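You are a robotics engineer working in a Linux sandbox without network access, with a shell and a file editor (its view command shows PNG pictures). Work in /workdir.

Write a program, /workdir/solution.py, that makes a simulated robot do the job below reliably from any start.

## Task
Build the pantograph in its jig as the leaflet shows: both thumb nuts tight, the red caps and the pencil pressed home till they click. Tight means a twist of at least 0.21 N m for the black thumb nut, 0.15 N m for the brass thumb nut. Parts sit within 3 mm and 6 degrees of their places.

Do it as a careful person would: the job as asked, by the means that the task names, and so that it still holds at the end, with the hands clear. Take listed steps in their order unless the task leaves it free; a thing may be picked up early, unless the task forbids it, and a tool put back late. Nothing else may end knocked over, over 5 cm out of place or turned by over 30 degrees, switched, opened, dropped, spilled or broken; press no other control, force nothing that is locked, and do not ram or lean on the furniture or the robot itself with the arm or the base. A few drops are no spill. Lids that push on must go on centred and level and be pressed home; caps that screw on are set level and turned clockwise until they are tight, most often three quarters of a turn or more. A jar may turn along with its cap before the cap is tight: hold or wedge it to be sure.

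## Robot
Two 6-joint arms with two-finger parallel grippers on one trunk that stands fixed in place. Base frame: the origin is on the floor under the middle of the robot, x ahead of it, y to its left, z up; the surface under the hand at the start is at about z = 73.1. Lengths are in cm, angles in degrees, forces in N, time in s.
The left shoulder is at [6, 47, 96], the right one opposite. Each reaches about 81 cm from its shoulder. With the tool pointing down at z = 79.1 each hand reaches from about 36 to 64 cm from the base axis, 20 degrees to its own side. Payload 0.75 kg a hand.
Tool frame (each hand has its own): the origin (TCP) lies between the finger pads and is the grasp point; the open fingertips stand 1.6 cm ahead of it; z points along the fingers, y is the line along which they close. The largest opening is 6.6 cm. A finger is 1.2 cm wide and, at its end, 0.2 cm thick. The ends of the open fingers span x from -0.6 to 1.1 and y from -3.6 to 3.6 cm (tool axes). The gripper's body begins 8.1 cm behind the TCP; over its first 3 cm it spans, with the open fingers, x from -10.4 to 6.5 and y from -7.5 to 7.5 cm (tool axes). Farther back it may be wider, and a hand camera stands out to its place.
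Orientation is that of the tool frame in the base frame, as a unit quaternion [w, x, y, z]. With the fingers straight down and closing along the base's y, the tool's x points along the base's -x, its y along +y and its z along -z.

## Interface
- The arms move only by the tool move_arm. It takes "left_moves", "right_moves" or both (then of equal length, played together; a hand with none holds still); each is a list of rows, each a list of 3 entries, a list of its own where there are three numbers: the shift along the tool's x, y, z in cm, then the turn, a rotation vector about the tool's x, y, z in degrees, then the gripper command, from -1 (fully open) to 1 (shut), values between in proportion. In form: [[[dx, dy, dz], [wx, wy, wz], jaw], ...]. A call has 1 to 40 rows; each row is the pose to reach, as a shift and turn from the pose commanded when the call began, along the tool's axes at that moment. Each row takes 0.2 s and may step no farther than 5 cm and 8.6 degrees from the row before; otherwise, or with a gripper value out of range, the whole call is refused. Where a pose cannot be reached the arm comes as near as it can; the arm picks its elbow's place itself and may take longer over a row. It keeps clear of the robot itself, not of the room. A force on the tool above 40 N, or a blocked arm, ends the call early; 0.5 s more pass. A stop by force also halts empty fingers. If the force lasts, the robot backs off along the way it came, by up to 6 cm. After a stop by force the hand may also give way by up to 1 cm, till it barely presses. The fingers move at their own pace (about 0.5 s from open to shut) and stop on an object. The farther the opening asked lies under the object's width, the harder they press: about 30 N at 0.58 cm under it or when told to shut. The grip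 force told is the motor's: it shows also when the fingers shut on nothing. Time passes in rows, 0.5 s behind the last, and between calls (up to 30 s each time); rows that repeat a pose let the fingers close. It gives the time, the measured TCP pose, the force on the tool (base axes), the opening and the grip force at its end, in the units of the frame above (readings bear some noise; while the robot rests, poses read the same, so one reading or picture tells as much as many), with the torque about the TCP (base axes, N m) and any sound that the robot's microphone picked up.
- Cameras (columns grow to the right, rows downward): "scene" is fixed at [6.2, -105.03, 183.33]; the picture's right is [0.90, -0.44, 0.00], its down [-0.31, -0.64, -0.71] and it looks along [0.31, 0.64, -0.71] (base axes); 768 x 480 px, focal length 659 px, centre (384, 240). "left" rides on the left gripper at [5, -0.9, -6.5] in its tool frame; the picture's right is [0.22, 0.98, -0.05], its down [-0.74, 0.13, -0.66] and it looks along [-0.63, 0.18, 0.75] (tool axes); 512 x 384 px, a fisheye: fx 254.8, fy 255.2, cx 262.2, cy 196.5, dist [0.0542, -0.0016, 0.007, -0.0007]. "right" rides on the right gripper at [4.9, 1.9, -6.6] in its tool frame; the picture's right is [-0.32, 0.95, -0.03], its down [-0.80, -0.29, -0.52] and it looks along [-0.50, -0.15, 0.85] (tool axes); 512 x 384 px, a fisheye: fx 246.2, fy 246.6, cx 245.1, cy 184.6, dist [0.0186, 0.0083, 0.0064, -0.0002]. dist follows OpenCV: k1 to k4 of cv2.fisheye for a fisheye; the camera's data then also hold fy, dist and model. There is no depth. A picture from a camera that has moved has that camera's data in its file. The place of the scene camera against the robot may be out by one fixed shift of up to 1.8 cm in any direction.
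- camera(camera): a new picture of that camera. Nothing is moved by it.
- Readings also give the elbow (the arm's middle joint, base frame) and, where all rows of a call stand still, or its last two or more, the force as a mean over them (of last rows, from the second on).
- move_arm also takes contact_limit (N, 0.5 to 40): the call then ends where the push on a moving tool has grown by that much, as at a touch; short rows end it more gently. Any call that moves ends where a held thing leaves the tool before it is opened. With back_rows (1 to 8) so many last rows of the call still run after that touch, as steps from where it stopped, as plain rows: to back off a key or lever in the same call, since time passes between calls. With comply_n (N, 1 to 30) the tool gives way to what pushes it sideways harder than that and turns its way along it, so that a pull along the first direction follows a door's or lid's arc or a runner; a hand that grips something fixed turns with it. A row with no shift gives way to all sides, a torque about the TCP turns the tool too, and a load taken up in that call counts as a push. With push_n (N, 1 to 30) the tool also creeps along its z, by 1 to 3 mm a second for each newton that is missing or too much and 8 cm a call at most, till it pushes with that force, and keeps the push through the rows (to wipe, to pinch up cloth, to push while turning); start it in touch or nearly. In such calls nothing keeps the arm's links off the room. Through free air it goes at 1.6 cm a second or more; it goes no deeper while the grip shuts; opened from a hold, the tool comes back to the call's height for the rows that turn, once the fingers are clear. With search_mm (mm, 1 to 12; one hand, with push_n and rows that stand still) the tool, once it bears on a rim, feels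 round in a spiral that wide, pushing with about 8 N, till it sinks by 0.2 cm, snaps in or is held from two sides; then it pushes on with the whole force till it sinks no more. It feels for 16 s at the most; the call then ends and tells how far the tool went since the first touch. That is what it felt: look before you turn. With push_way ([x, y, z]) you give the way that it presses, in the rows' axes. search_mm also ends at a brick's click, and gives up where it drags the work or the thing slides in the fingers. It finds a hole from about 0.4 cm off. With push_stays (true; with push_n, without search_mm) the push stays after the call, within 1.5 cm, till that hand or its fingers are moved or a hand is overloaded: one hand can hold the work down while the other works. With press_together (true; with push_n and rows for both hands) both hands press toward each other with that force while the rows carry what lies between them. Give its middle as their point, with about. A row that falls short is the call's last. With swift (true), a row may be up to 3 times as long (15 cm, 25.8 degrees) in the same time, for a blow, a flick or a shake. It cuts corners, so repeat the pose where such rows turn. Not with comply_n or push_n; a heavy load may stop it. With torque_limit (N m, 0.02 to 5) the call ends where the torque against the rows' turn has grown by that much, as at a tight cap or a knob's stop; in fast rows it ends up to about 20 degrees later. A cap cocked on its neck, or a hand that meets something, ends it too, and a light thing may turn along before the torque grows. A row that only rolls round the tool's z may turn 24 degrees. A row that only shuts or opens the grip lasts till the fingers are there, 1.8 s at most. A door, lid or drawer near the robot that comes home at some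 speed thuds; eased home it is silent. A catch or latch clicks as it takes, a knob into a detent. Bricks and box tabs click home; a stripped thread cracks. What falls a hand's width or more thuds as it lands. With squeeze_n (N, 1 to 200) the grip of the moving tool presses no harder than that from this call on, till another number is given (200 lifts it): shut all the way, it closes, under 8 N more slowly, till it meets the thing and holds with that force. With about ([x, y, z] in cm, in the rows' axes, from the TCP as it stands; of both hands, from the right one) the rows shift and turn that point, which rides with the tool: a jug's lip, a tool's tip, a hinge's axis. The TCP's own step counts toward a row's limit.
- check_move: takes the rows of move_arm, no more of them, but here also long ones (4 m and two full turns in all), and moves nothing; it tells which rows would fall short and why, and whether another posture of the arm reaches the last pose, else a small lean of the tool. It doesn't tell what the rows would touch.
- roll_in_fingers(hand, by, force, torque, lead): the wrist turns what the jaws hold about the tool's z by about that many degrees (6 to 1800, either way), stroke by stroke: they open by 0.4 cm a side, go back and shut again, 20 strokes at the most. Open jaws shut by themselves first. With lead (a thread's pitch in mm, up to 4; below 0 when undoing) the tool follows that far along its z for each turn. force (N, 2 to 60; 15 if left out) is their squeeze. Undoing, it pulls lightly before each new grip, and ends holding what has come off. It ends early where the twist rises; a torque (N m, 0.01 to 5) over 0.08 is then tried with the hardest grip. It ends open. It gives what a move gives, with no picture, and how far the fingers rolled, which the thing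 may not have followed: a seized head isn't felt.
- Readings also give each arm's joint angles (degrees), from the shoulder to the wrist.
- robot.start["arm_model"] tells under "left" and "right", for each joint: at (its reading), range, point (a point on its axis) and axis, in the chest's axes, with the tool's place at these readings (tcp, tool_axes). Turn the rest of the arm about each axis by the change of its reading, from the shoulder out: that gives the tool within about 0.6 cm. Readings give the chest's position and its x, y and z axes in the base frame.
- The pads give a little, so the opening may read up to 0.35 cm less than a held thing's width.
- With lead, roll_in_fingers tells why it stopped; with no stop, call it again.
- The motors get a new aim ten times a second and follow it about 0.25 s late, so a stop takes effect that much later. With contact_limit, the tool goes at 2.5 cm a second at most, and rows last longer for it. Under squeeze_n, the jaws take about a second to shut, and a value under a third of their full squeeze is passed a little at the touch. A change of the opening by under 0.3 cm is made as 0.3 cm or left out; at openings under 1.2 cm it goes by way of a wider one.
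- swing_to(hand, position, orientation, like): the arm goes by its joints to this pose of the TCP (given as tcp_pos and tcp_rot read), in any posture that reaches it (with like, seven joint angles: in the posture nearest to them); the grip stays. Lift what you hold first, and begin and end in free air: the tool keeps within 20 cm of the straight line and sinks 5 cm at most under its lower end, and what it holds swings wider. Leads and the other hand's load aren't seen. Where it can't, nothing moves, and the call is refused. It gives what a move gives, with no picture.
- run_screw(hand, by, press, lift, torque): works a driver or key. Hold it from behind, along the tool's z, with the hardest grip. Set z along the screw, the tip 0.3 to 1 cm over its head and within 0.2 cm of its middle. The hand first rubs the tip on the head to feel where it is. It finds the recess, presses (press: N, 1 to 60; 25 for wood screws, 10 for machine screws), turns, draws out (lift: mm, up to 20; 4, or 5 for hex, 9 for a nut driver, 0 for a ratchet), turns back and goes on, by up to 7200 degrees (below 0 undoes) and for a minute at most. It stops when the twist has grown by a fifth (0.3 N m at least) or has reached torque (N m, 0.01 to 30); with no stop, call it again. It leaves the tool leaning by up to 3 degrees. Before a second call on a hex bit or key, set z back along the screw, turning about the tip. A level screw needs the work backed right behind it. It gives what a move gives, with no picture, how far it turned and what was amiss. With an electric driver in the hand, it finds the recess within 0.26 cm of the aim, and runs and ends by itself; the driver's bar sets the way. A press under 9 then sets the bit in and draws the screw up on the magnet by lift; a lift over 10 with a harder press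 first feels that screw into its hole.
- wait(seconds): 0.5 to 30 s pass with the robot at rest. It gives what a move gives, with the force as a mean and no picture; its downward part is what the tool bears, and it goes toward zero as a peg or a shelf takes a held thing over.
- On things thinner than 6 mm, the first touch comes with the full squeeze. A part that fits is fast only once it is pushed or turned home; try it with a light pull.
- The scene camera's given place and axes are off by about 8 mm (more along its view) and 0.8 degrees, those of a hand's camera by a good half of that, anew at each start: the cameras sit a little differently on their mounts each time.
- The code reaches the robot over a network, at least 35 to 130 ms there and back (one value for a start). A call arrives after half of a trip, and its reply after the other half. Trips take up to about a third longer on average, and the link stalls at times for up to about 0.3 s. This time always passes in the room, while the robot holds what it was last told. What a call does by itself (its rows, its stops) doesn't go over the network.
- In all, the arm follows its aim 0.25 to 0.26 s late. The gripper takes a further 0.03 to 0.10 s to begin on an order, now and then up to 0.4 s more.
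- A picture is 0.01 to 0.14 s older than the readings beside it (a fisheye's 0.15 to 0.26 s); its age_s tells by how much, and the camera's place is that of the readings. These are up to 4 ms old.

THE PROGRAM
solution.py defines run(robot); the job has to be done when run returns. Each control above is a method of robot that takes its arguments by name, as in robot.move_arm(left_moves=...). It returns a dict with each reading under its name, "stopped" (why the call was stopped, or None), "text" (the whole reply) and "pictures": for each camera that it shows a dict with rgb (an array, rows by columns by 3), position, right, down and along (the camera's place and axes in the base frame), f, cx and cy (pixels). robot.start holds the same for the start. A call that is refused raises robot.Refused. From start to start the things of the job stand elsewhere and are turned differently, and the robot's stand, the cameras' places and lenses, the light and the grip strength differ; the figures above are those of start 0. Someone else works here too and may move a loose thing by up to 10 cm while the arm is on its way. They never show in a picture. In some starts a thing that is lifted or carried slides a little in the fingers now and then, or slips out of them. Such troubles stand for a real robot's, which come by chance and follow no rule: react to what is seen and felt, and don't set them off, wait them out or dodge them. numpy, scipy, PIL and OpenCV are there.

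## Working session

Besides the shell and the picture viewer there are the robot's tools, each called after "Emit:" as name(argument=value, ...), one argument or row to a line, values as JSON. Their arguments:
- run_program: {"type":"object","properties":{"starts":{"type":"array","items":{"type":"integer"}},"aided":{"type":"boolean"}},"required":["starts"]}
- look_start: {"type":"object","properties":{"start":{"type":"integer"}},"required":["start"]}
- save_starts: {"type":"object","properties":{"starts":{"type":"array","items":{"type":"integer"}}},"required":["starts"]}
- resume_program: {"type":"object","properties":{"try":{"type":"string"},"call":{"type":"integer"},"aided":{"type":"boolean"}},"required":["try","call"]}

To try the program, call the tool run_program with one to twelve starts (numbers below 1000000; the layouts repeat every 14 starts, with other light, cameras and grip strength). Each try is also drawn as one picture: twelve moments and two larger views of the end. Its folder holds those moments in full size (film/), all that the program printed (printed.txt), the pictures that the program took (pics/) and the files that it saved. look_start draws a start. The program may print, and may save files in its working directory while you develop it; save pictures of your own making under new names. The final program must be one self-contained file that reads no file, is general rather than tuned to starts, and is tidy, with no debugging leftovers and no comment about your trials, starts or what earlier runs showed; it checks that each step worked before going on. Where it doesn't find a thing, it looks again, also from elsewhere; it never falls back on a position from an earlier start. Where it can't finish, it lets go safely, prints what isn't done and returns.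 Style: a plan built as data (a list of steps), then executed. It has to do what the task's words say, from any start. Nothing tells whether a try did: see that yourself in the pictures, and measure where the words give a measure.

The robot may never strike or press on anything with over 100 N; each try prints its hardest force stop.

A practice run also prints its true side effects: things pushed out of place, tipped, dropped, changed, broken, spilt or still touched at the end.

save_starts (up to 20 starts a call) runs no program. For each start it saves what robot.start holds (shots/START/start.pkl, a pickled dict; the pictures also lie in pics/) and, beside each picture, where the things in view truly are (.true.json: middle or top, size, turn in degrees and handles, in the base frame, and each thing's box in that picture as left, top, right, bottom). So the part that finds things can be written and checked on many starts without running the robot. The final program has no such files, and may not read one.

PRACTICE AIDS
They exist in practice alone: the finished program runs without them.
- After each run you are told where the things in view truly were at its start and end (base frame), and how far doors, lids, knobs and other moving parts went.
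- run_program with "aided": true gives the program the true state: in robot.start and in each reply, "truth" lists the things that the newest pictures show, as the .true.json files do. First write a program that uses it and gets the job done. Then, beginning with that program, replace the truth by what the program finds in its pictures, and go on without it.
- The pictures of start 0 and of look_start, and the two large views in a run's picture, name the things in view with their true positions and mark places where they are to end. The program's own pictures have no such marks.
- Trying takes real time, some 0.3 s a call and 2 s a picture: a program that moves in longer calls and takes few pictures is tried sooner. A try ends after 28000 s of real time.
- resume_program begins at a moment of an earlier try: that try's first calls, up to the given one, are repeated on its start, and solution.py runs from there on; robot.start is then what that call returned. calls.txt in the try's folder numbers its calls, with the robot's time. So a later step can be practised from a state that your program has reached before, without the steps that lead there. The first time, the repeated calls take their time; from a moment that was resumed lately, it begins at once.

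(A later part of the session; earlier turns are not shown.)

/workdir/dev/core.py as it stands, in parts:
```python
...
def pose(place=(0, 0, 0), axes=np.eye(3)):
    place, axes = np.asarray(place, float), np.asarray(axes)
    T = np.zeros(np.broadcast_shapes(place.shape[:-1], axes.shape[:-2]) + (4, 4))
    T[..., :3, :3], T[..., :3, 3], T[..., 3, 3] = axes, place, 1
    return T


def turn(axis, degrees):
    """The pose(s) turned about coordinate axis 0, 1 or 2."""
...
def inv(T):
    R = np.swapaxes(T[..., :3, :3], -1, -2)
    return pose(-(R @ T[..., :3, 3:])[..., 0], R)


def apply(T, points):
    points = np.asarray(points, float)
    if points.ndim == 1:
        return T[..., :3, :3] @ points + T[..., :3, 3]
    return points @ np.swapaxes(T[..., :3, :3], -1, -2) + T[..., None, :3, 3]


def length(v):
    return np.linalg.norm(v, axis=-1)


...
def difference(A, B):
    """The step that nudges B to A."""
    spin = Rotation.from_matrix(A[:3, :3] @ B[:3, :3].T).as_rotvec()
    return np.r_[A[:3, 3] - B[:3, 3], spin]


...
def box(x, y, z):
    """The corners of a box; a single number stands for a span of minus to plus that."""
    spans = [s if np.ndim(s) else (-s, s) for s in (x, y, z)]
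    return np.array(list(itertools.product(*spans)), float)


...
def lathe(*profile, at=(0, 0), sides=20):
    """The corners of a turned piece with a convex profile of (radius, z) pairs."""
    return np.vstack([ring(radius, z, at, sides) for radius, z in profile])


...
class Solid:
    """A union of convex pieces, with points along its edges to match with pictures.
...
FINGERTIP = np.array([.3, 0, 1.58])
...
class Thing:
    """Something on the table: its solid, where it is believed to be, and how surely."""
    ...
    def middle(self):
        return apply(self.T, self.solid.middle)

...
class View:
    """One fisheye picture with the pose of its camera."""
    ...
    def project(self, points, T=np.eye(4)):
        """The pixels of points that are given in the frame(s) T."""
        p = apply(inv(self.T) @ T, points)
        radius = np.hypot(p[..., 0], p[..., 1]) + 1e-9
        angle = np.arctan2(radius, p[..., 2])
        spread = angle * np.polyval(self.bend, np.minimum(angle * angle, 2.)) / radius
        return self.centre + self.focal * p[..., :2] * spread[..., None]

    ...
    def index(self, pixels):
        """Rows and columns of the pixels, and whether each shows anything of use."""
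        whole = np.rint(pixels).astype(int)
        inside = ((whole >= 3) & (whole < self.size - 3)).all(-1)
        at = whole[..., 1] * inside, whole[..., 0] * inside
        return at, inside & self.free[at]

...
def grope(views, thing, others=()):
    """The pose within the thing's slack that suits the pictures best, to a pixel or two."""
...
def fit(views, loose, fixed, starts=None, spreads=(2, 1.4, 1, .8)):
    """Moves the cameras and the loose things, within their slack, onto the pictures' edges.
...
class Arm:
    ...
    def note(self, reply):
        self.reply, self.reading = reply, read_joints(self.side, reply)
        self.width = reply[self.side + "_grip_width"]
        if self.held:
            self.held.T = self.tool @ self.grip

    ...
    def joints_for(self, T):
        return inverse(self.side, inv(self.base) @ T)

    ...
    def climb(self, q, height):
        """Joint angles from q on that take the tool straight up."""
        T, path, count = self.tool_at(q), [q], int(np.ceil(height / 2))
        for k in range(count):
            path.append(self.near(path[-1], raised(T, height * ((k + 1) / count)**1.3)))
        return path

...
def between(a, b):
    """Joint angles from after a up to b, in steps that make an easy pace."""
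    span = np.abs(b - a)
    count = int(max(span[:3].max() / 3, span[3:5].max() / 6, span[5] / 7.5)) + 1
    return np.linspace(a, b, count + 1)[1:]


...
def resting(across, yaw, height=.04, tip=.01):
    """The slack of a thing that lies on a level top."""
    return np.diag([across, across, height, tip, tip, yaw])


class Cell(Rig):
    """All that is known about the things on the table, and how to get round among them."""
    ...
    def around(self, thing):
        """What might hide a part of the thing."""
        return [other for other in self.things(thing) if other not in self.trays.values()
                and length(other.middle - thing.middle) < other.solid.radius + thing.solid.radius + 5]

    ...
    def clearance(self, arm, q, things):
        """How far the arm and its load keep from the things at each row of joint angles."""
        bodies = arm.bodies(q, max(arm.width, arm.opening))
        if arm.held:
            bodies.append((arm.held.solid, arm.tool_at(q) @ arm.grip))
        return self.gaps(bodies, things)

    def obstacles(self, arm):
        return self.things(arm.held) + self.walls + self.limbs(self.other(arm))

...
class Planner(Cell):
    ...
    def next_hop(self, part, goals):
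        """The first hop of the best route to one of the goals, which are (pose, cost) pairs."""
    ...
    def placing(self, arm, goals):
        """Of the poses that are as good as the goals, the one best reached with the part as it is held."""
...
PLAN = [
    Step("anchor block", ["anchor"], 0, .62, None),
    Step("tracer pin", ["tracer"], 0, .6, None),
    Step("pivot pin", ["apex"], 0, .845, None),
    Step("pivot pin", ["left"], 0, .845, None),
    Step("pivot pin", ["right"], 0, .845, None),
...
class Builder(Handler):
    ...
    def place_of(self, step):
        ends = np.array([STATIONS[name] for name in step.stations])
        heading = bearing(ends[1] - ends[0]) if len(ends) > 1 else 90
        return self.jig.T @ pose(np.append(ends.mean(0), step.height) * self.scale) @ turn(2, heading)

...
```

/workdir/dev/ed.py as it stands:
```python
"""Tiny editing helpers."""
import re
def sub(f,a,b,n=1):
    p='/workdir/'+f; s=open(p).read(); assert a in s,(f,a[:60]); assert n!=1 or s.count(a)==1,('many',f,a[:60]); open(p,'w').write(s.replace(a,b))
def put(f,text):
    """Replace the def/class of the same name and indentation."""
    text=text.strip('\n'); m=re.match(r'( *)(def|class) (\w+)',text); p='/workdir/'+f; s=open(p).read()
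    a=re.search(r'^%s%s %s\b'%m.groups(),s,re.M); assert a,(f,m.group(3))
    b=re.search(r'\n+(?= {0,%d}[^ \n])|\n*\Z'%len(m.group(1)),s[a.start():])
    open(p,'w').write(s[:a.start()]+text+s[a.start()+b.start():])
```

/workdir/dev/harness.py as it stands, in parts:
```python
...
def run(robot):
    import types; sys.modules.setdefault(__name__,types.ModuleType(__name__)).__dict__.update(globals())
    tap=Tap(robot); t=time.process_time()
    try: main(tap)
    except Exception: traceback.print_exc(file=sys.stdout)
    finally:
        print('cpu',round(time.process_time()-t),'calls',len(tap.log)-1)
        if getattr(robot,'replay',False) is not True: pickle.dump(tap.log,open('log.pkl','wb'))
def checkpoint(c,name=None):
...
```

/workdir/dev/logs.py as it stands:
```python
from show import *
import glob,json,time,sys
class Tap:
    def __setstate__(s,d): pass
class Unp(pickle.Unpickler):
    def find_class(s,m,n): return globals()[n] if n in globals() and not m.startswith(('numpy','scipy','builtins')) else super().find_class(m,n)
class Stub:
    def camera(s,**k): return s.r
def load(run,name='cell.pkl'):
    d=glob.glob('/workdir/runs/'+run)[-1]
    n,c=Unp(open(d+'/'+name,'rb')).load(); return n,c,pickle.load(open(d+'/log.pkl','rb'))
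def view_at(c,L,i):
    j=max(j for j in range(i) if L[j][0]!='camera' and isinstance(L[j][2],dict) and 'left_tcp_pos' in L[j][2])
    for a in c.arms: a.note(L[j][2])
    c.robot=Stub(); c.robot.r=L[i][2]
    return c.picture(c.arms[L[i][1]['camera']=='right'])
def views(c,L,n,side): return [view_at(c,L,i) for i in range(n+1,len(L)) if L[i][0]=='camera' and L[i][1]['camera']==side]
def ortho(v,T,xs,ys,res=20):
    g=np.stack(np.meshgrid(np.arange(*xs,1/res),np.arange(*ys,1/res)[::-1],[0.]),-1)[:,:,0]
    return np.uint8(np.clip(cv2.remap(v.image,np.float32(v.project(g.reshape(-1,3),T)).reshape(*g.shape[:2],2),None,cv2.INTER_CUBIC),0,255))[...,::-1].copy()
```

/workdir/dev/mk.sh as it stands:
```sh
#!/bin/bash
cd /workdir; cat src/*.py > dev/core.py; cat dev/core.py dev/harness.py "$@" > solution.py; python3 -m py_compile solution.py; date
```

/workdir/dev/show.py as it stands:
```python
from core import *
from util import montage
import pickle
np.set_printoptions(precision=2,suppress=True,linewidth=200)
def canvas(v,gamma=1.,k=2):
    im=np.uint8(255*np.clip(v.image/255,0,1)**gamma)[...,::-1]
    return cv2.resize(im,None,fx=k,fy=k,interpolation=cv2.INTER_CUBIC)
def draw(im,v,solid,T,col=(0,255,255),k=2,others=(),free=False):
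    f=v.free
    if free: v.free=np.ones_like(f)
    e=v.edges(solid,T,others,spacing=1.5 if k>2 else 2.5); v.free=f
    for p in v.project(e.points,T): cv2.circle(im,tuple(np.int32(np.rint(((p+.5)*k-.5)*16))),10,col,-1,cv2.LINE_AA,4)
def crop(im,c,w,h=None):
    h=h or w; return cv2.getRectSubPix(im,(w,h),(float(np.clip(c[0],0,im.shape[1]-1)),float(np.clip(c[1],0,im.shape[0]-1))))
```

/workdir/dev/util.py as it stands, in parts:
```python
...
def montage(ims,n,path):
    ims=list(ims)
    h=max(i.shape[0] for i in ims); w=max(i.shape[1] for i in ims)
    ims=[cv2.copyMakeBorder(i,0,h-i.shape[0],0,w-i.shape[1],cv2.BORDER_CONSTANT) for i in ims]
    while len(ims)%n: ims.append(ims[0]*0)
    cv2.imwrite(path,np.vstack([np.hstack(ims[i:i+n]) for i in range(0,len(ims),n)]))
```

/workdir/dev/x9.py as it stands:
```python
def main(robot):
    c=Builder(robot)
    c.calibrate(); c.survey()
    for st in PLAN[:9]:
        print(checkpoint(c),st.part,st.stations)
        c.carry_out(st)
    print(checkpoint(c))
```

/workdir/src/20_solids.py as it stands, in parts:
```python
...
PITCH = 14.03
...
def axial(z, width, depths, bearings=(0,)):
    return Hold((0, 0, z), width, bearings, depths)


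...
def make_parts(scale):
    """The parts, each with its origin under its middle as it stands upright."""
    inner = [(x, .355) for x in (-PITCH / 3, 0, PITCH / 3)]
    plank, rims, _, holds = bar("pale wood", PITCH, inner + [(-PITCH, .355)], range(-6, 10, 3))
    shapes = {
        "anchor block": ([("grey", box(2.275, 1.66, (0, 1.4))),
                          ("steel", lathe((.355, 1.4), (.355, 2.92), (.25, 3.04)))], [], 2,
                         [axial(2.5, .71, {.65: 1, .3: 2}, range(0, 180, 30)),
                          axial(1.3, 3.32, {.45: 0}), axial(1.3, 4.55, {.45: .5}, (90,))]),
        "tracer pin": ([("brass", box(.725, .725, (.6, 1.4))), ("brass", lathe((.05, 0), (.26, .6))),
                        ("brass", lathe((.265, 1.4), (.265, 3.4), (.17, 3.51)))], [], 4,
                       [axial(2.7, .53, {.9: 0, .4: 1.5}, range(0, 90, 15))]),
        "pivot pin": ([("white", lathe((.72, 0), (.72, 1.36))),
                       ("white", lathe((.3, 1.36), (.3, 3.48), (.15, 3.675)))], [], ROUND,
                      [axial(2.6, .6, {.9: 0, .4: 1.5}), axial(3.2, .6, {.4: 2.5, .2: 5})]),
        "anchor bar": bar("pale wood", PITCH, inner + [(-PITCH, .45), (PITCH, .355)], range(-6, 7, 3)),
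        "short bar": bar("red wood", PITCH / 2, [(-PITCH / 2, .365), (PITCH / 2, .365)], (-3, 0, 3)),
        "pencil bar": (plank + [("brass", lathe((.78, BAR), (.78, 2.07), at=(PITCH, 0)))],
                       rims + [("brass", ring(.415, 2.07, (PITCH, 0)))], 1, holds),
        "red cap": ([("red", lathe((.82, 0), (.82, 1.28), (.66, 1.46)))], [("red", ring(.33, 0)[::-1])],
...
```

Emit:
run_program(
  starts=[7,3,4],
  aided=true,
)

```text
start 7: the program ran to its end; ended at 752 s after 345 calls; force stops 0; side effects: none; picture: runs/022_start7/film.png
truly, at the start (base frame, cm): anchor block middle [65.0, -32.8, 75.0], turned -22.0 degrees; tracer pin middle [62.5, -47.2, 75.2], turned -77.0 degrees; pivot pin middle [47.6, -38.6, 75.3], turned 178.0 degrees; pivot pin middle [51.6, -46.3, 75.3], turned 76.0 degrees; pivot pin middle [53.3, -50.6, 75.3], turned -142.0 degrees; anchor bar middle [40.1, 34.7, 74.4], turned 177.0 degrees; pencil bar middle [40.2, 30.9, 75.2], turned 177.0 degrees; short bar middle [32.4, 25.5, 74.4], turned 0.0 degrees; short bar middle [32.9, 20.6, 74.4], turned -8.0 degrees; black thumb nut middle [68.0, -41.7, 74.2], turned 131.0 degrees; brass thumb nut middle [60.2, -40.9, 74.2], turned -113.0 degrees; pivot cap middle [53.1, -37.3, 74.2], turned 94.0 degrees; pivot cap middle [53.2, -41.9, 74.2], turned 13.0 degrees; pivot cap middle [56.1, -48.9, 74.2], turned 153.0 degrees; green pencil middle [69.1, -45.7, 78.3], turned -167.0 degrees; parts board middle [40.4, 27.7, 73.5], turned -94.0 degrees
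truly, at the end (base frame, cm): anchor block middle [43.2, 9.7, 75.3], turned 93.0 degrees; tracer pin middle [44.1, -8.2, 75.6], turned 3.0 degrees; pivot pin middle [65.4, -7.0, 75.6], turned -68.0 degrees; pivot pin middle [55.3, -16.5, 75.6], turned -116.0 degrees; anchor bar middle [55.4, -16.5, 76.1], turned -137.0 degrees; pencil bar middle [54.3, 1.3, 76.2], turned 143.0 degrees; short bar middle [49.2, -3.5, 76.1], turned -137.0 degrees; short bar middle [49.7, -12.3, 75.5], turned 144.0 degrees; black thumb nut middle [68.0, -41.7, 74.2], turned 131.0 degrees; brass thumb nut middle [60.2, -40.9, 74.2], turned -113.0 degrees; pivot cap middle [53.1, -37.3, 74.2], turned 94.0 degrees; pivot cap middle [53.2, -41.8, 74.2], turned 13.0 degrees; pivot cap middle [56.1, -48.9, 74.2], turned 153.0 degrees; green pencil middle [69.1, -45.7, 78.3], turned -167.0 degrees; parts board middle [59.1, -41.6, 75.4], turned -77.0 degrees; leaflet middle [78.4, 7.5, 85.4], turned -85.0 degrees
[ 0.02 -0.01  0.3 ] [-0.1 -1.8 -0.1] [-6. -0. -1.]
   landed [-0.05 -0.03 -0.04] [-0.2 -2.  -0.1] [-4. -0.  0.]
   pecked [ 0.03  0.05 -0.54] [-0.1 -2.8  0.2] [ 7.  0. -0.]
   down [ 0.11  0.05 -1.68] [-0.1 -5.1  0.1] [8. 1. 6.]
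   seated True 0.85 250 [ 0.08 -0.01  0.02 -0.02 -0.1   0.01]
232 short bar ['tracer', 'right']
   picked left w 1.84/1.96 m 0.78 lean 50 [0.13 0.   0.29] [ 0.09 -0.    0.38]
   grip [ 0.04  0.03  0.16 -0.04  0.45  0.23] m 0.76 [-58.  67.  41.  34.  31. -44.]
   settled [0.   0.03 0.25] [0.1 2.  0.1] [-7.  1. -1.]
   landed [0.05 0.06 0.1 ] [0.1 1.4 0.2] [ 9. -1. -1.]
   pecked [ 0.33 -0.05 -0.04] [ 0.1 -0.5 -0.3] [13. -3.  2.]
   grip [ 0.01  0.01 -0.01 -0.12 -0.2  -0.15] m 0.76 [-58.  66.  42.  36.  30. -46.]
   settled [ 0.04 -0.02  0.43] [-0.2  0.8  0. ] [ 9. -2. -2.]
   landed [-0.05 -0.02 -0.28] [-0.3 -0.2 -0. ] [10. -1. -2.]
   pecked [-0.07  0.03 -0.75] [-0.3 -1.5  0.1] [10. -2. -2.]
   down [-0.1  -0.02 -2.1 ] [-1.4 -5.9 -1. ] [ 9. -1. -3.]
   seated True 0.82 177 [-0.07  0.04 -0.    0.27 -0.38 -0.84]
260 short bar ['tracer', 'left']
   picked left w 1.84/1.96 m 0.85 lean 0 [-0.01 -0.    0.21] [-0.   -0.    0.19]
   picked right w 1.82/1.96 m 0.91 lean 15 [0.05 0.   0.48] [-0.03 -0.    0.42]
   grip [-0.03 -0.01  0.07 -0.09 -0.48 -0.01] m 0.77 [46. 56. 50. -1. 59.  2.]
   settled [-0.03 -0.03  0.2 ] [-0.   0.1 -0.2] [-8. -0. -2.]
   landed [ 0.11 -0.02  0.01] [-0.1 -0.5  0.1] [12. -0. -1.]
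   pecked [ 0.22 -0.02 -0.15] [-0.1 -1.1  0.2] [12.  0.  2.]
   grip [ 0.04 -0.01  0.05 -0.25  1.22 -0.02] m 0.80 [46. 56. 50. -1. 60.  2.]
   settled [ 0.12 -0.09  0.26] [-0.2  1.  -0.1] [ 5. -1. -1.]
   landed [-0.11 -0.1  -0.4 ] [-0.1  0.9  0. ] [14. -1. -0.]
   pecked [-0.18 -0.11 -0.71] [-0.2  0.8  0. ] [ 4. -1. -1.]
   down [-0.13 -0.07 -1.44] [-0.1 -0.2  0.1] [ 6. -0. -0.]
   seated True 0.78 177 [-0.02 -0.11  0.06 -0.16 -0.07 -0.12]
308 pencil bar ['apex', 'pencil']
   picked left w 1.84/1.96 m 0.91 lean 0 [-2.95 -0.    0.17] [-2.98 -0.    0.19]
   picked right w 1.89/1.96 m 0.87 lean 5 [ 0.05 -0.    0.43] [ 0.01 -0.    0.42]
   grip [-0.06  0.03  0.06 -0.01  0.11  0.03] m 0.77 [ 32.  56.  48.   1.  71. -12.]
   settled [-0.05  0.    0.26] [-0.   0.4 -0.2] [13.  0. -0.]
   landed [-0.06  0.04 -0.23] [ 0.1 -0.1  0.2] [14. -0. -1.]
   pecked [ 0.13  0.04 -0.39] [ 0.1 -0.8  0.3] [11.  0.  0.]
   down [ 0.08  0.03 -1.15] [ 0.1 -1.4  0.2] [11.  0.  0.]
   seated True 0.79 274 [ 0.06  0.05  0.07 -0.37  0.04  0.25]
345
cpu 27 calls 345

start 3: the program ran to its end; ended at 227 s after 82 calls; force stops 0; side effects: none; picture: runs/022_start3/film.png
truly, at the start (base frame, cm): anchor block middle [53.5, -21.3, 74.4], turned 110.0 degrees; tracer pin middle [61.3, -33.5, 74.7], turned 145.0 degrees; pivot pin middle [43.3, -35.2, 74.7], turned 137.0 degrees; pivot pin middle [51.7, -37.6, 74.7], turned -95.0 degrees; pivot pin middle [55.9, -39.9, 74.7], turned -127.0 degrees; anchor bar middle [61.6, 46.6, 74.1], turned 6.0 degrees; pencil bar middle [62.1, 40.4, 74.8], turned 180.0 degrees; short bar middle [56.0, 36.5, 74.1], turned 4.0 degrees; short bar middle [57.2, 31.2, 74.1], turned -176.0 degrees; black thumb nut middle [59.7, -25.9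, 73.7], turned 78.0 degrees; brass thumb nut middle [57.8, -31.6, 73.7], turned -150.0 degrees; pivot cap middle [49.8, -32.0, 73.6], turned -59.0 degrees; pivot cap middle [52.5, -33.9, 73.6], turned -84.0 degrees; pivot cap middle [56.6, -37.3, 73.6], turned -84.0 degrees; green pencil middle [65.1, -28.3, 77.6], turned -125.0 degrees; parts board middle [55.3, -31.7, 74.8], turned -35.0 degrees
truly, at the end (base frame, cm): anchor block middle [53.8, -21.2, 74.4], turned 110.0 degrees; tracer pin middle [61.3, -33.5, 74.7], turned 145.0 degrees; pivot pin middle [43.3, -35.2, 74.7], turned 137.0 degrees; pivot pin middle [51.7, -37.6, 74.7], turned -95.0 degrees; pivot pin middle [55.9, -39.9, 74.7], turned -127.0 degrees; anchor bar middle [61.6, 46.6, 74.1], turned 6.0 degrees; pencil bar middle [62.1, 40.4, 74.8], turned 180.0 degrees; short bar middle [56.0, 36.5, 74.1], turned 4.0 degrees; short bar middle [57.2, 31.2, 74.1], turned -176.0 degrees; black thumb nut middle [59.7, -25.9, 73.7], turned 78.0 degrees; brass thumb nut middle [57.8, -31.6, 73.7], turned -150.0 degrees; pivot cap middle [49.8, -32.0, 73.6], turned -59.0 degrees; pivot cap middle [52.5, -33.9, 73.6], turned -84.0 degrees; pivot cap middle [56.6, -37.3, 73.6], turned -84.0 degrees; green pencil middle [65.1, -28.3, 77.6], turned -125.0 degrees; parts board middle [55.3, -31.7, 74.8], turned -35.0 degrees
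75 anchor block ['anchor']
   picked right w 3.12/3.17 m 0.76 lean 0 [-0.    0.    0.82] [ 0.   -0.    0.81]
   [82] move_arm: stopped in row 5 (right hand): the held thing left the tool; the commanded pose is now the measured one ['stopped in row 5 (right hand): the held thing left the tool; the commanded pose is now the measured one']
Traceback (most recent call last):
  File "solution.py", line 1598, in run
    try: main(tap)
         ~~~~^^^^^
  File "solution.py", line 1617, in main
    c.carry_out(st)
    ~~~~~~~~~~~^^^^
  File "solution.py", line 1560, in carry_out
    self.hover(arm, T, arm.grip, 1.2)
    ~~~~~~~~~~^^^^^^^^^^^^^^^^^^^^^^^
  File "solution.py", line 1398, in hover
    self.travel(arm, q, rest=2)
    ~~~~~~~~~~~^^^^^^^^^^^^^^^^
  File "solution.py", line 1078, in travel
    raise Failed(f"the {arm.side} arm was stopped on its way: {arm.reply['stopped']}")
<run_path>.Failed: the right arm was stopped on its way: stopped in row 5 (right hand): the held thing left the tool; the commanded pose is now the measured one
cpu 15 calls 82

start 4: the program ran to its end; ended at 239 s after 82 calls; force stops 0; side effects: pg anchor is still touched; picture: runs/022_start4/film.png
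truly, at the start (base frame, cm): anchor block middle [70.5, -39.8, 75.1], turned -89.0 degrees; tracer pin middle [60.6, -51.8, 75.4], turned 77.0 degrees; pivot pin middle [52.8, -38.1, 75.4], turned -18.0 degrees; pivot pin middle [51.5, -41.0, 75.4], turned -149.0 degrees; pivot pin middle [51.2, -45.8, 75.4], turned 131.0 degrees; anchor bar middle [52.6, 37.8, 74.8], turned 2.0 degrees; pencil bar middle [53.8, 33.3, 75.5], turned 178.0 degrees; short bar middle [47.8, 26.1, 74.8], turned 175.0 degrees; short bar middle [47.9, 21.5, 74.8], turned 6.0 degrees; black thumb nut middle [65.5, -49.3, 74.4], turned 107.0 degrees; brass thumb nut middle [60.8, -43.9, 74.4], turned -83.0 degrees; pivot cap middle [58.2, -37.6, 74.4], turned 49.0 degrees; pivot cap middle [54.8, -44.0, 74.4], turned 138.0 degrees; pivot cap middle [54.9, -50.9, 74.4], turned 40.0 degrees; green pencil middle [66.9, -53.8, 78.4], turned 163.0 degrees; parts board middle [54.1, 30.2, 73.8], turned -82.0 degrees
truly, at the end (base frame, cm): anchor block middle [70.8, -39.9, 76.9], turned -89.0 degrees; tracer pin middle [60.6, -51.8, 75.4], turned 77.0 degrees; pivot pin middle [52.8, -38.1, 75.4], turned -18.0 degrees; pivot pin middle [51.5, -41.0, 75.4], turned -149.0 degrees; pivot pin middle [51.2, -45.8, 75.4], turned 131.0 degrees; anchor bar middle [52.6, 37.8, 74.8], turned 2.0 degrees; pencil bar middle [53.8, 33.3, 75.5], turned 178.0 degrees; short bar middle [47.8, 26.1, 74.8], turned 175.0 degrees; short bar middle [47.9, 21.5, 74.8], turned 6.0 degrees; black thumb nut middle [65.5, -49.3, 74.4], turned 107.0 degrees; brass thumb nut middle [60.8, -43.9, 74.4], turned -83.0 degrees; pivot cap middle [58.2, -37.6, 74.4], turned 49.0 degrees; pivot cap middle [54.8, -44.0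, 74.4], turned 138.0 degrees; pivot cap middle [54.9, -50.9, 74.4], turned 40.0 degrees; green pencil middle [66.9, -53.8, 78.4], turned 163.0 degrees; parts board middle [60.4, -45.4, 75.6], turned -107.0 degrees
75 anchor block ['anchor']
   picked right w 0.70/0.70 m 0.70 lean 40 [ 0.21 -0.43  2.06] [ 0.21 -0.36  1.97]
Traceback (most recent call last):
  File "solution.py", line 1598, in run
    try: main(tap)
         ~~~~^^^^^
  File "solution.py", line 1617, in main
    c.carry_out(st)
    ~~~~~~~~~~~^^^^
  File "solution.py", line 1568, in carry_out
    T = self.insert(arm, step, goals)
  File "solution.py", line 1509, in insert
    self.hover(arm, at(0, 0), arm.grip, 1. + lead)
    ~~~~~~~~~~^^^^^^^^^^^^^^^^^^^^^^^^^^^^^^^^^^^^
  File "solution.py", line 1398, in hover
    self.travel(arm, q, rest=2)
    ~~~~~~~~~~~^^^^^^^^^^^^^^^^
  File "solution.py", line 1075, in travel
    raise Failed(f"the {arm.side} arm finds no clear way")
<run_path>.Failed: the right arm finds no clear way
cpu 18 calls 82
```

```bash
cd /workdir && head -42 runs/022_start7/printed.txt; ls runs/022_start7/film; python3 -c "
import cv2
im=cv2.imread('runs/022_start7/film.png'); print(im.shape); h=im.shape[0]; cv2.imwrite('tmp/a.png',im[int(h*.58):])"
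```

```text
77 anchor block ['anchor']
   picked right w 0.71/0.71 m 0.71 lean 39 [-0.47  0.02  2.04] [-0.42  0.    1.99]
   grip [-0.01 -0.02 -0.01 -1.35  0.69 -0.02] m 0.72 [ 49.  70.  32.  34.  55. -59.]
   settled [-0.05 -0.08  0.55] [0.2 5.5 0. ] [-14.   3.   1.]
   landed [-0.2  0.   0. ] [0.3 5.3 0.2] [-9.  2.  2.]
   swept [ 0.02  0.01 -0.3 ] [-0.   4.3  0.2] [10. -2. -1.]
   sunk [ 0.02  0.06 -0.44] [0.3 3.8 0.1] [16. -2.  3.]
   down [ 0.02  0.06 -0.44] [0.3 3.8 0.1] [16. -2.  3.]
   seated True 0.69 204 [ 0.05  0.05  0.03  0.34 -0.37 -0.23]
98 tracer pin ['tracer']
   picked right w 0.46/0.53 m 0.54 lean 5 [ 0.21 -0.06  2.03] [ 0.08 -0.02  1.79]
   grip [-0.22 -0.    0.33 -1.1  -3.39  0.2 ] m 0.63 [ 45.  54.  54.   3.  73. -35.]
   settled [-0.04  0.05  1.01] [-0.2  4.4  0.1] [-11.   1.  -3.]
   landed [-0.05  0.    0.37] [-0.1  3.9  0.1] [8. 0. 0.]
   swept [0.14 0.02 0.03] [ 0.1  3.  -0.1] [ 7. -0.  7.]
   sunk [0.13 0.01 0.03] [ 0.1  2.9 -0.1] [ 9.  0. 10.]
   grip [ 0.09  0.04  0.01 -0.59  2.66  1.42] m 0.64 [ 46.  56.  50.   0.  78. -33.]
   settled [-0.14 -0.2   0.95] [-0.1  8.3  0.2] [-10.   1.  -2.]
   landed [-0.24 -0.09  0.14] [-0.   7.9  0.2] [ 2. -0. -0.]
   swept [ 0.04 -0.07  0.07] [ 0.   6.9 -0. ] [-6.  0.  6.]
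   sunk [0.11 0.   0.06] [ 0.1  6.6 -0.1] [ 9.  1. 10.]
   grip [ 0.05 -0.05 -0.01  1.04  0.66  0.9 ] m 0.66 [ 45.  54.  54.   1.  73. -35.]
   settled [-0.15 -0.1   0.93] [-0.3  6.3 -0.1] [ 8.  0. -0.]
   landed [-0.24 -0.06 -0.02] [ 0.2  5.6 -0.2] [14. -0.  6.]
   swept [-0.04 -0.   -0.34] [0.3 4.8 0.1] [ 1.  1. -0.]
   sunk [-0.03 -0.   -0.35] [0.3 4.8 0.1] [ 4.  1. -0.]
   down [-0.03 -0.   -0.35] [0.3 4.8 0.1] [ 4.  1. -0.]
   seated True 0.57 121 [ 0.01  0.01  0.03  0.49 -0.59 -0.33]
136 pivot pin ['apex']
   picked right w 0.46/0.60 m 0.69 lean 50 [ 0.25 -0.61  2.02] [ 0.23 -0.64  2.01]
   grip [ 0.02  0.04 -0.13  0.78  0.62 -0.36] m 0.71 [35. 71. 32. -2. 37.  1.]
   settled [-0.06 -0.02  0.6 ] [-0.1  9.   0.2] [14.  1. -0.]
   landed [-0.25 -0.01 -0.01] [-0.1  8.8  0.2] [14.  1.  0.]
   swept [-0.11  0.03 -0.51] [0.1 7.4 0.3] [-0. -0.  2.]
   sunk [-0.03  0.02 -0.66] [-0.1  6.4  0.3] [11. -0.  4.]
   down [-0.03  0.02 -0.66] [-0.1  6.4  0.3] [11. -0.  4.]
   seated True 0.69 88 [ 0.    0.01  0.12  0.6  -0.84 -0.17]
160 pivot pin ['left']
   picked right w 0.48/0.60 m 0.74 lean 34 [ 0.15 -0.54  1.86] [ 0.14 -0.49  1.85]
   grip [-0.01  0.01  0.09  0.3   0.08  0.73] m 0.77 [45. 70. 29.  0. 54. -0.]
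   settled [-0.15 -0.01  0.28] [0.1 6.9 0. ] [-11.   0.  -2.]
   landed [-0.23 -0.06  0.03] [-0.3  6.9 -0. ] [-12.  -1.  -0.]
00_0s.png
01_35s.png
02_61s.png
03_103s.png
04_154s.png
05_207s.png
06_244s.png
07_314s.png
08_401s.png
09_495s.png
10_615s.png
11_752s.png
(1000, 1280, 3)
```

View /workdir/tmp/a.png

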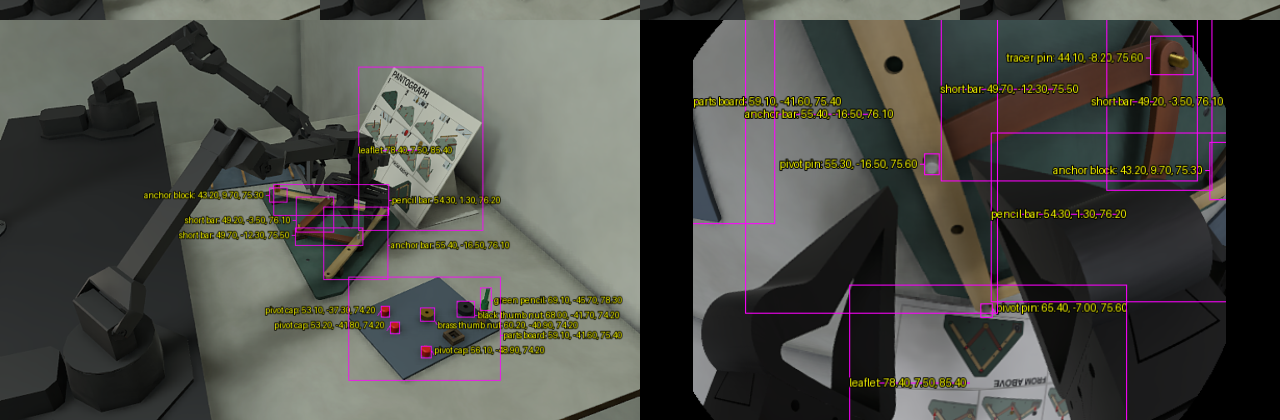

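```bash
cd /workdir/dev && cat >> harness.py <<'EOF'
SNAPS=[]
def snap(c,views,thing,tag=''):
    """Keeps small crops of the views with their camera data."""
    n=len(c.robot.log)-1+getattr(c,'call0',0)
    SNAPS.append(dict(n=n,tag=tag,name=thing.name,T=thing.T,match=thing.match,scale=c.scale,jig=c.jig.T,views=[(np.uint8(np.clip(v.image+.5,0,255)),v.free,v.T,v.focal,v.centre,v.bend,v.white) for v in views]))
_confirm=Cell.confirm
def confirm(c,views,thing,*a,**k):
    ok=_confirm(c,views,thing,*a,**k)
    if thing in c.parts: snap(c,views,thing,sys._getframe(1).f_code.co_name+('' if ok else ' NO'))
    return ok
Cell.confirm=confirm
_balance=View.balance
def balance(v,white): v.white=white; _balance(v,white)
View.balance=balance
EOF
python3 - <<'EOF'
from ed import *
sub('dev/harness.py',"pickle.dump(tap.log,open('log.pkl','wb'))","pickle.dump(tap.log,open('log.pkl','wb')); pickle.dump(SNAPS,open('snaps.pkl','wb'))")
EOF
cat > t5.py <<'EOF'
from logs import *
n,c,L=load('022_start7','cell_0136.pkl')
p=[p for p in c.parts if p.name=='tracer pin'][0]
ims=[]
for i in range(100,137):
    if L[i][0]=='camera':
        v=view_at(c,L,i); im=canvas(v,.7,6); tip=apply(c.arms[1].tool,FINGERTIP)
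        ims.append(crop(im,v.project(tip[None])[0]*6,380,440))
montage(ims[:8],4,'../tmp/a.png')
EOF
python3 t5.py
```

```text
(no output)
```

View /workdir/tmp/a.png

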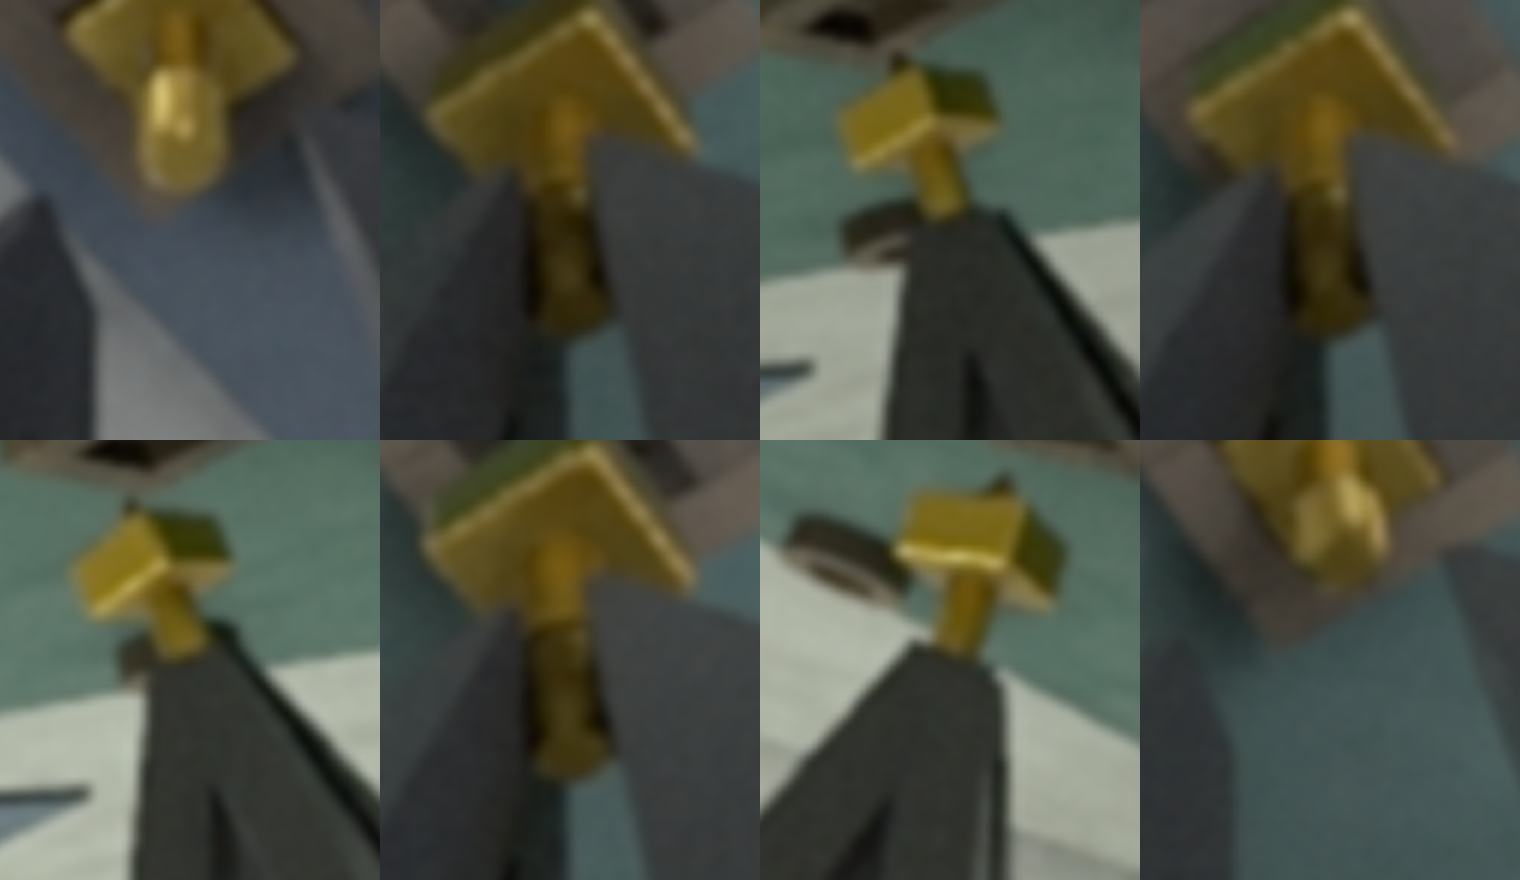

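```bash
cd /workdir/dev && cat > shape.py <<'EOF'
from logs import *
def tune(make,p0,sets,step=.03,rounds=3,fixed=()):
    """sets: (views, T, slack, others).  Coordinate search on the share of edges matched."""
    p=dict(p0)
    def score(p,keep=False):
        S=make(p); tot=0
        for s in sets:
            th=Thing('x',S,s[1]); th.slack=s[2]
            for v in s[0]: v.T=v.reckoned
            fit(s[0],[th],s[3],[s[4]] if len(s)>4 else [grope(s[0],th,s[3])],spreads=(1.6,1,.8,.7))
            tot+=th.match
            if keep: s[4:]=[th.T,th.match,[v.T for v in s[0]]]
        return tot/len(sets)
    for r in range(rounds):
        for k in p:
            if k in fixed: continue
            b=score(p,True); a,c=(score({**p,k:p[k]+d}) for d in (-step,step))
            cur=a+c-2*b; p[k]+=step*np.clip((a-c)/2/cur,-1.5,1.5) if cur<0 else step*np.sign(c-a)
        print('%.3f'%score(p,True),{k:round(float(v),3) for k,v in p.items()})
    return p
def overlay(S,sets,path,k=6,size=330,n=4,gamma=.7):
    ims=[]
    for s in sets:
        for v,T in zip(s[0],s[6]):
            v.T=T; im=canvas(v,gamma,k); draw(im,v,S,s[4],(255,0,255),k=k,others=s[3]); ims.append(crop(im,v.project(S.middle[None],s[4])[0]*k,size))
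    montage(ims[:2*n],n,path)
EOF
cat > t5.py <<'EOF'
from shape import *
n,c,L=load('022_start7','cell_0136.pkl'); _,c0,_=load('022_start7','cell_0098.pkl')
p=[p for p in c.parts if p.name=='tracer pin'][0]; p0=[p for p in c0.parts if p.name=='tracer pin'][0]
V=[];tips=[]
for i in range(100,137):
    if L[i][0]=='camera': V.append(view_at(c,L,i)); tips.append(apply(c.arms[1].tool,FINGERTIP))
print(len(V),c.scale)
sl=np.diag([.15,.15,.15,.06,.06,.05])
sets=[[V[:1],p0.T,resting(.1,.1,.1,.03),c0.around(p0)]]+[[V[k:k+2],pose(tips[k]-(0.15,0.15,2.3),p.T[:3,:3]),sl,[c.jig]] for k in (1,3,5)]+[[V[7:],p.T,resting(.05,.05,.03,.02),[c.jig]]]
def make(d): return Solid([("brass", box(d['w'], d['w'], (d['z0'], d['z1']))), ("black", lathe((.05, 0), (d['rp'], d['z0']))),
   ("brass", lathe((d['rs'], d['z1']), (d['rs'], d['z2']))),("brass", lathe((d['rt'], d['z2']), (d['rt'], d['z3']),(d['rc'],3.51)))],[],c.scale)
d=tune(make,dict(w=.725,z0=.65,z1=1.4,rp=.26,rs=.23,z2=2.65,rt=.27,z3=3.4,rc=.2),sets)
for s in sets: print(s[5],difference(s[4],s[1]))
overlay(make(d),sets,'../tmp/a.png',size=380)
EOF
python3 t5.py
```

```text
9 0.9934155537069289
0.608 {'w': 0.695, 'z0': 0.62, 'z1': 1.37, 'rp': 0.29, 'rs': 0.238, 'z2': 2.646, 'rt': 0.315, 'z3': 3.37, 'rc': 0.245}
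0.612 {'w': 0.687, 'z0': 0.629, 'z1': 1.359, 'rp': 0.26, 'rs': 0.268, 'z2': 2.66, 'rt': 0.329, 'z3': 3.4, 'rc': 0.254}
0.626 {'w': 0.657, 'z0': 0.659, 'z1': 1.357, 'rp': 0.248, 'rs': 0.273, 'z2': 2.659, 'rt': 0.324, 'z3': 3.43, 'rc': 0.262}
0.6780003181690931 [-0.06  0.02  0.17 -0.03 -0.01  0.06]
0.6503562439588441 [ 0.08 -0.09 -0.09 -0.06  0.07 -0.  ]
0.6061083002586668 [ 0.11 -0.22 -0.04 -0.13  0.02  0.05]
0.6354276881551733 [ 0.17 -0.25 -0.08 -0.12  0.03  0.01]
0.5579014357005065 [ 0.06 -0.05  0.01 -0.02 -0.02 -0.04]
```

View /workdir/tmp/a.png

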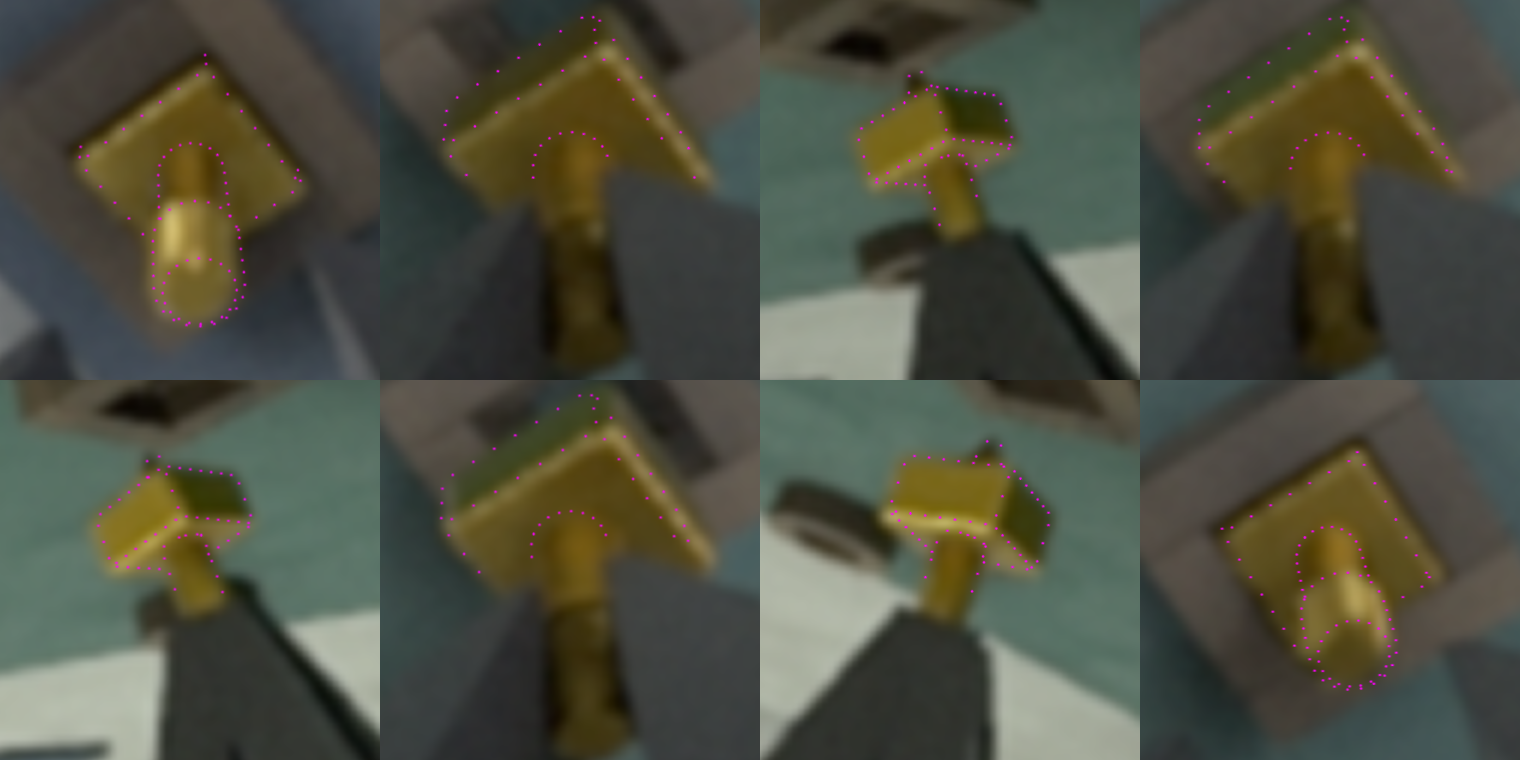

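```bash
cd /workdir/dev && python3 - <<'EOF'
s=open('t5.py').read()
s=s[:s.index('def make')]+'''
def make(d): return Solid([("brass", np.vstack([box(.728, .728, (d['z0'], d['z1']-.06)),box(.668,.668,(d['z0'],d['z1']))])), ("black", lathe((.05, 0), (d['rp'], d['z0']))),
   ("brass", lathe((d['rs'], d['z1']), (d['rs'], d['z2']))),("brass", lathe((d['rt'], d['z2']), (d['rt'], d['z3']),(d['rc'],3.51)))],[],c.scale)
d=tune(make,dict(z0=.68,z1=1.42,rp=.26,rs=.215,z2=2.6,rt=.27,z3=3.43,rc=.2),sets,fixed=('rs','rt','rp','rc','z3'))
for s in sets: print(s[5],difference(s[4],s[1]))
overlay(make(d),sets,'../tmp/a.png',k=5,size=300)
'''
open('t5.py','w').write(s)
EOF
python3 t5.py
```

```text
9 0.9934155537069289
0.595 {'z0': 0.65, 'z1': 1.404, 'rp': 0.26, 'rs': 0.215, 'z2': 2.57, 'rt': 0.27, 'z3': 3.43, 'rc': 0.2}
0.586 {'z0': 0.657, 'z1': 1.394, 'rp': 0.26, 'rs': 0.215, 'z2': 2.6, 'rt': 0.27, 'z3': 3.43, 'rc': 0.2}
0.609 {'z0': 0.687, 'z1': 1.364, 'rp': 0.26, 'rs': 0.215, 'z2': 2.585, 'rt': 0.27, 'z3': 3.43, 'rc': 0.2}
0.6044983784097865 [-0.04  0.09  0.08  0.02 -0.   -0.02]
0.6212519058498001 [ 0.04 -0.02 -0.08 -0.03  0.07 -0.01]
0.5772463879608773 [ 0.1  -0.3  -0.05 -0.15  0.03 -0.02]
0.6556367577066331 [ 0.09 -0.25 -0.   -0.16 -0.01 -0.02]
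0.5864047434533045 [-0.   -0.02  0.04  0.01 -0.02 -0.04]
```

View /workdir/tmp/a.png

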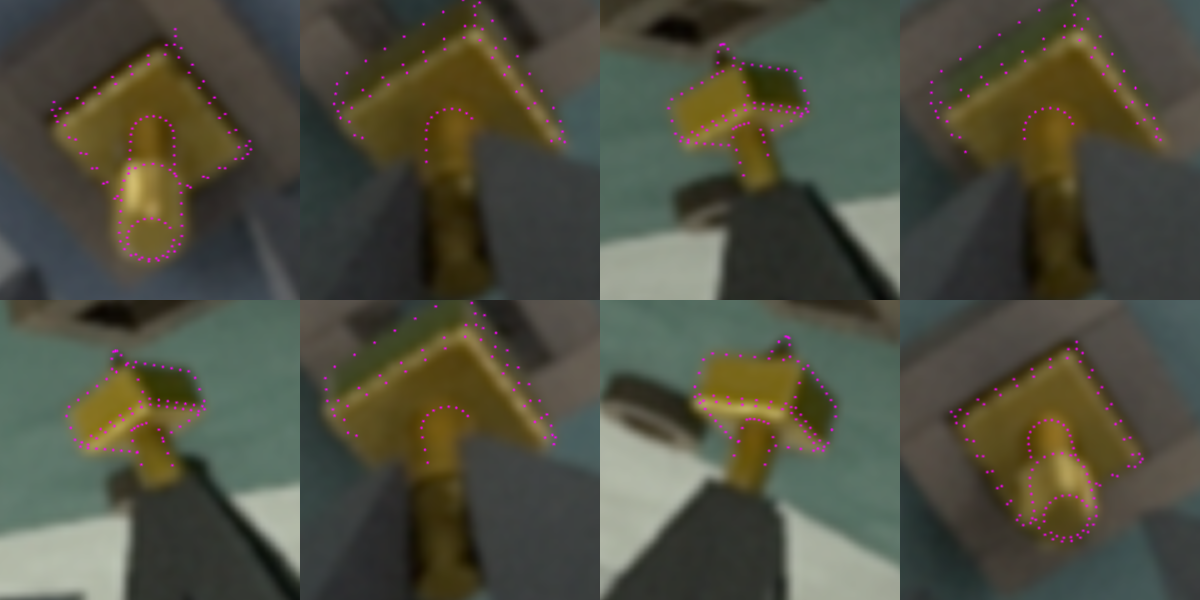

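```bash
cd /workdir/dev && python3 - <<'EOF'
from ed import *
sub('src/20_solids.py','''("brass", box(.725, .725, (.6, 1.4))), ("brass", lathe((.05, 0), (.26, .6))),
                        ("brass", lathe((.265, 1.4), (.265, 3.4), (.17, 3.51)))], [], 4,
                       [axial(2.7, .53,''','''("brass", box(.69, .69, (.66, 1.4))), ("black", lathe((.05, 0), (.26, .66))),
                        ("brass", lathe((.22, 1.4), (.22, 2.6))),
                        ("brass", lathe((.295, 2.6), (.295, 3.43), (.23, 3.51)))], [], 4,
                       [axial(2.7, .58,''')
EOF
./mk.sh dev/x9.py; cat > t5.py <<'EOF'
from logs import *
n,c,L=load('022_start4','cell_0075.pkl')
p=[p for p in c.parts if p.name=='anchor block'][0]; G=[(c.place_of(PLAN[0]),0)]
h=c.next_hop(p,G); a=h.arm; a.held=p; a.grip=inv(h.grasp); a.note(L[82][2]); T=c.placing(a,G); q=a.joints_for(T@h.grasp); print(a.q,q,T[:3,3],c.walls[1].T[:3,3],c.walls[1].solid.low,c.walls[1].solid.high)
for lv in (3,8,17):
    u,d=a.climb(a.q,lv)[-1],a.climb(q,lv)[-1]; Q=np.array([u,*between(u,d)])
    print(lv,[(t.name,c.clearance(a,Q,[t]).min().round(1)) for t in c.obstacles(a) if c.clearance(a,Q,[t]).min()<2])
ims=[]
for run,cell in (('022_start7','cell_0077.pkl'),('022_start4','cell_0075.pkl')):
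  n,c,L=load(run,cell); V=views(c,L[:n+1],0,'left')[-5:]
  for b in c.parts[:2]:
    for s in (0,180):
        T=b.T@turn(2,s); P=apply(T,np.array([[PITCH,0,1.]])*c.scale)
        for v in sorted([v for v in V if v.index(v.project(P))[1][0]],key=lambda v:length(v.T[:3,3]-P[0]))[:2]:
            im=canvas(v,.7,5); draw(im,v,c.parts[0].solid,T,(255,0,255),k=5); ims.append(crop(im,v.project(P)[0]*5,180))
montage(ims,8,'../tmp/a.png')
EOF
python3 t5.py
```

```text
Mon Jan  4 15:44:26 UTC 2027
[ -0.47  54.32  63.14  33.02  36.94 -52.11] [ 59.81  58.41  59.53 -32.87  28.76  48.81] [44.53  8.33 73.92] [67.32 -7.34 73.09] [ -0.71 -30.84   0.  ] [26. 37. 29.]
3 [('jig', np.float64(1.1)), ('leaflet', np.float64(-2.2))]
8 [('leaflet', np.float64(-1.4))]
17 [('leaflet', np.float64(0.3))]
```

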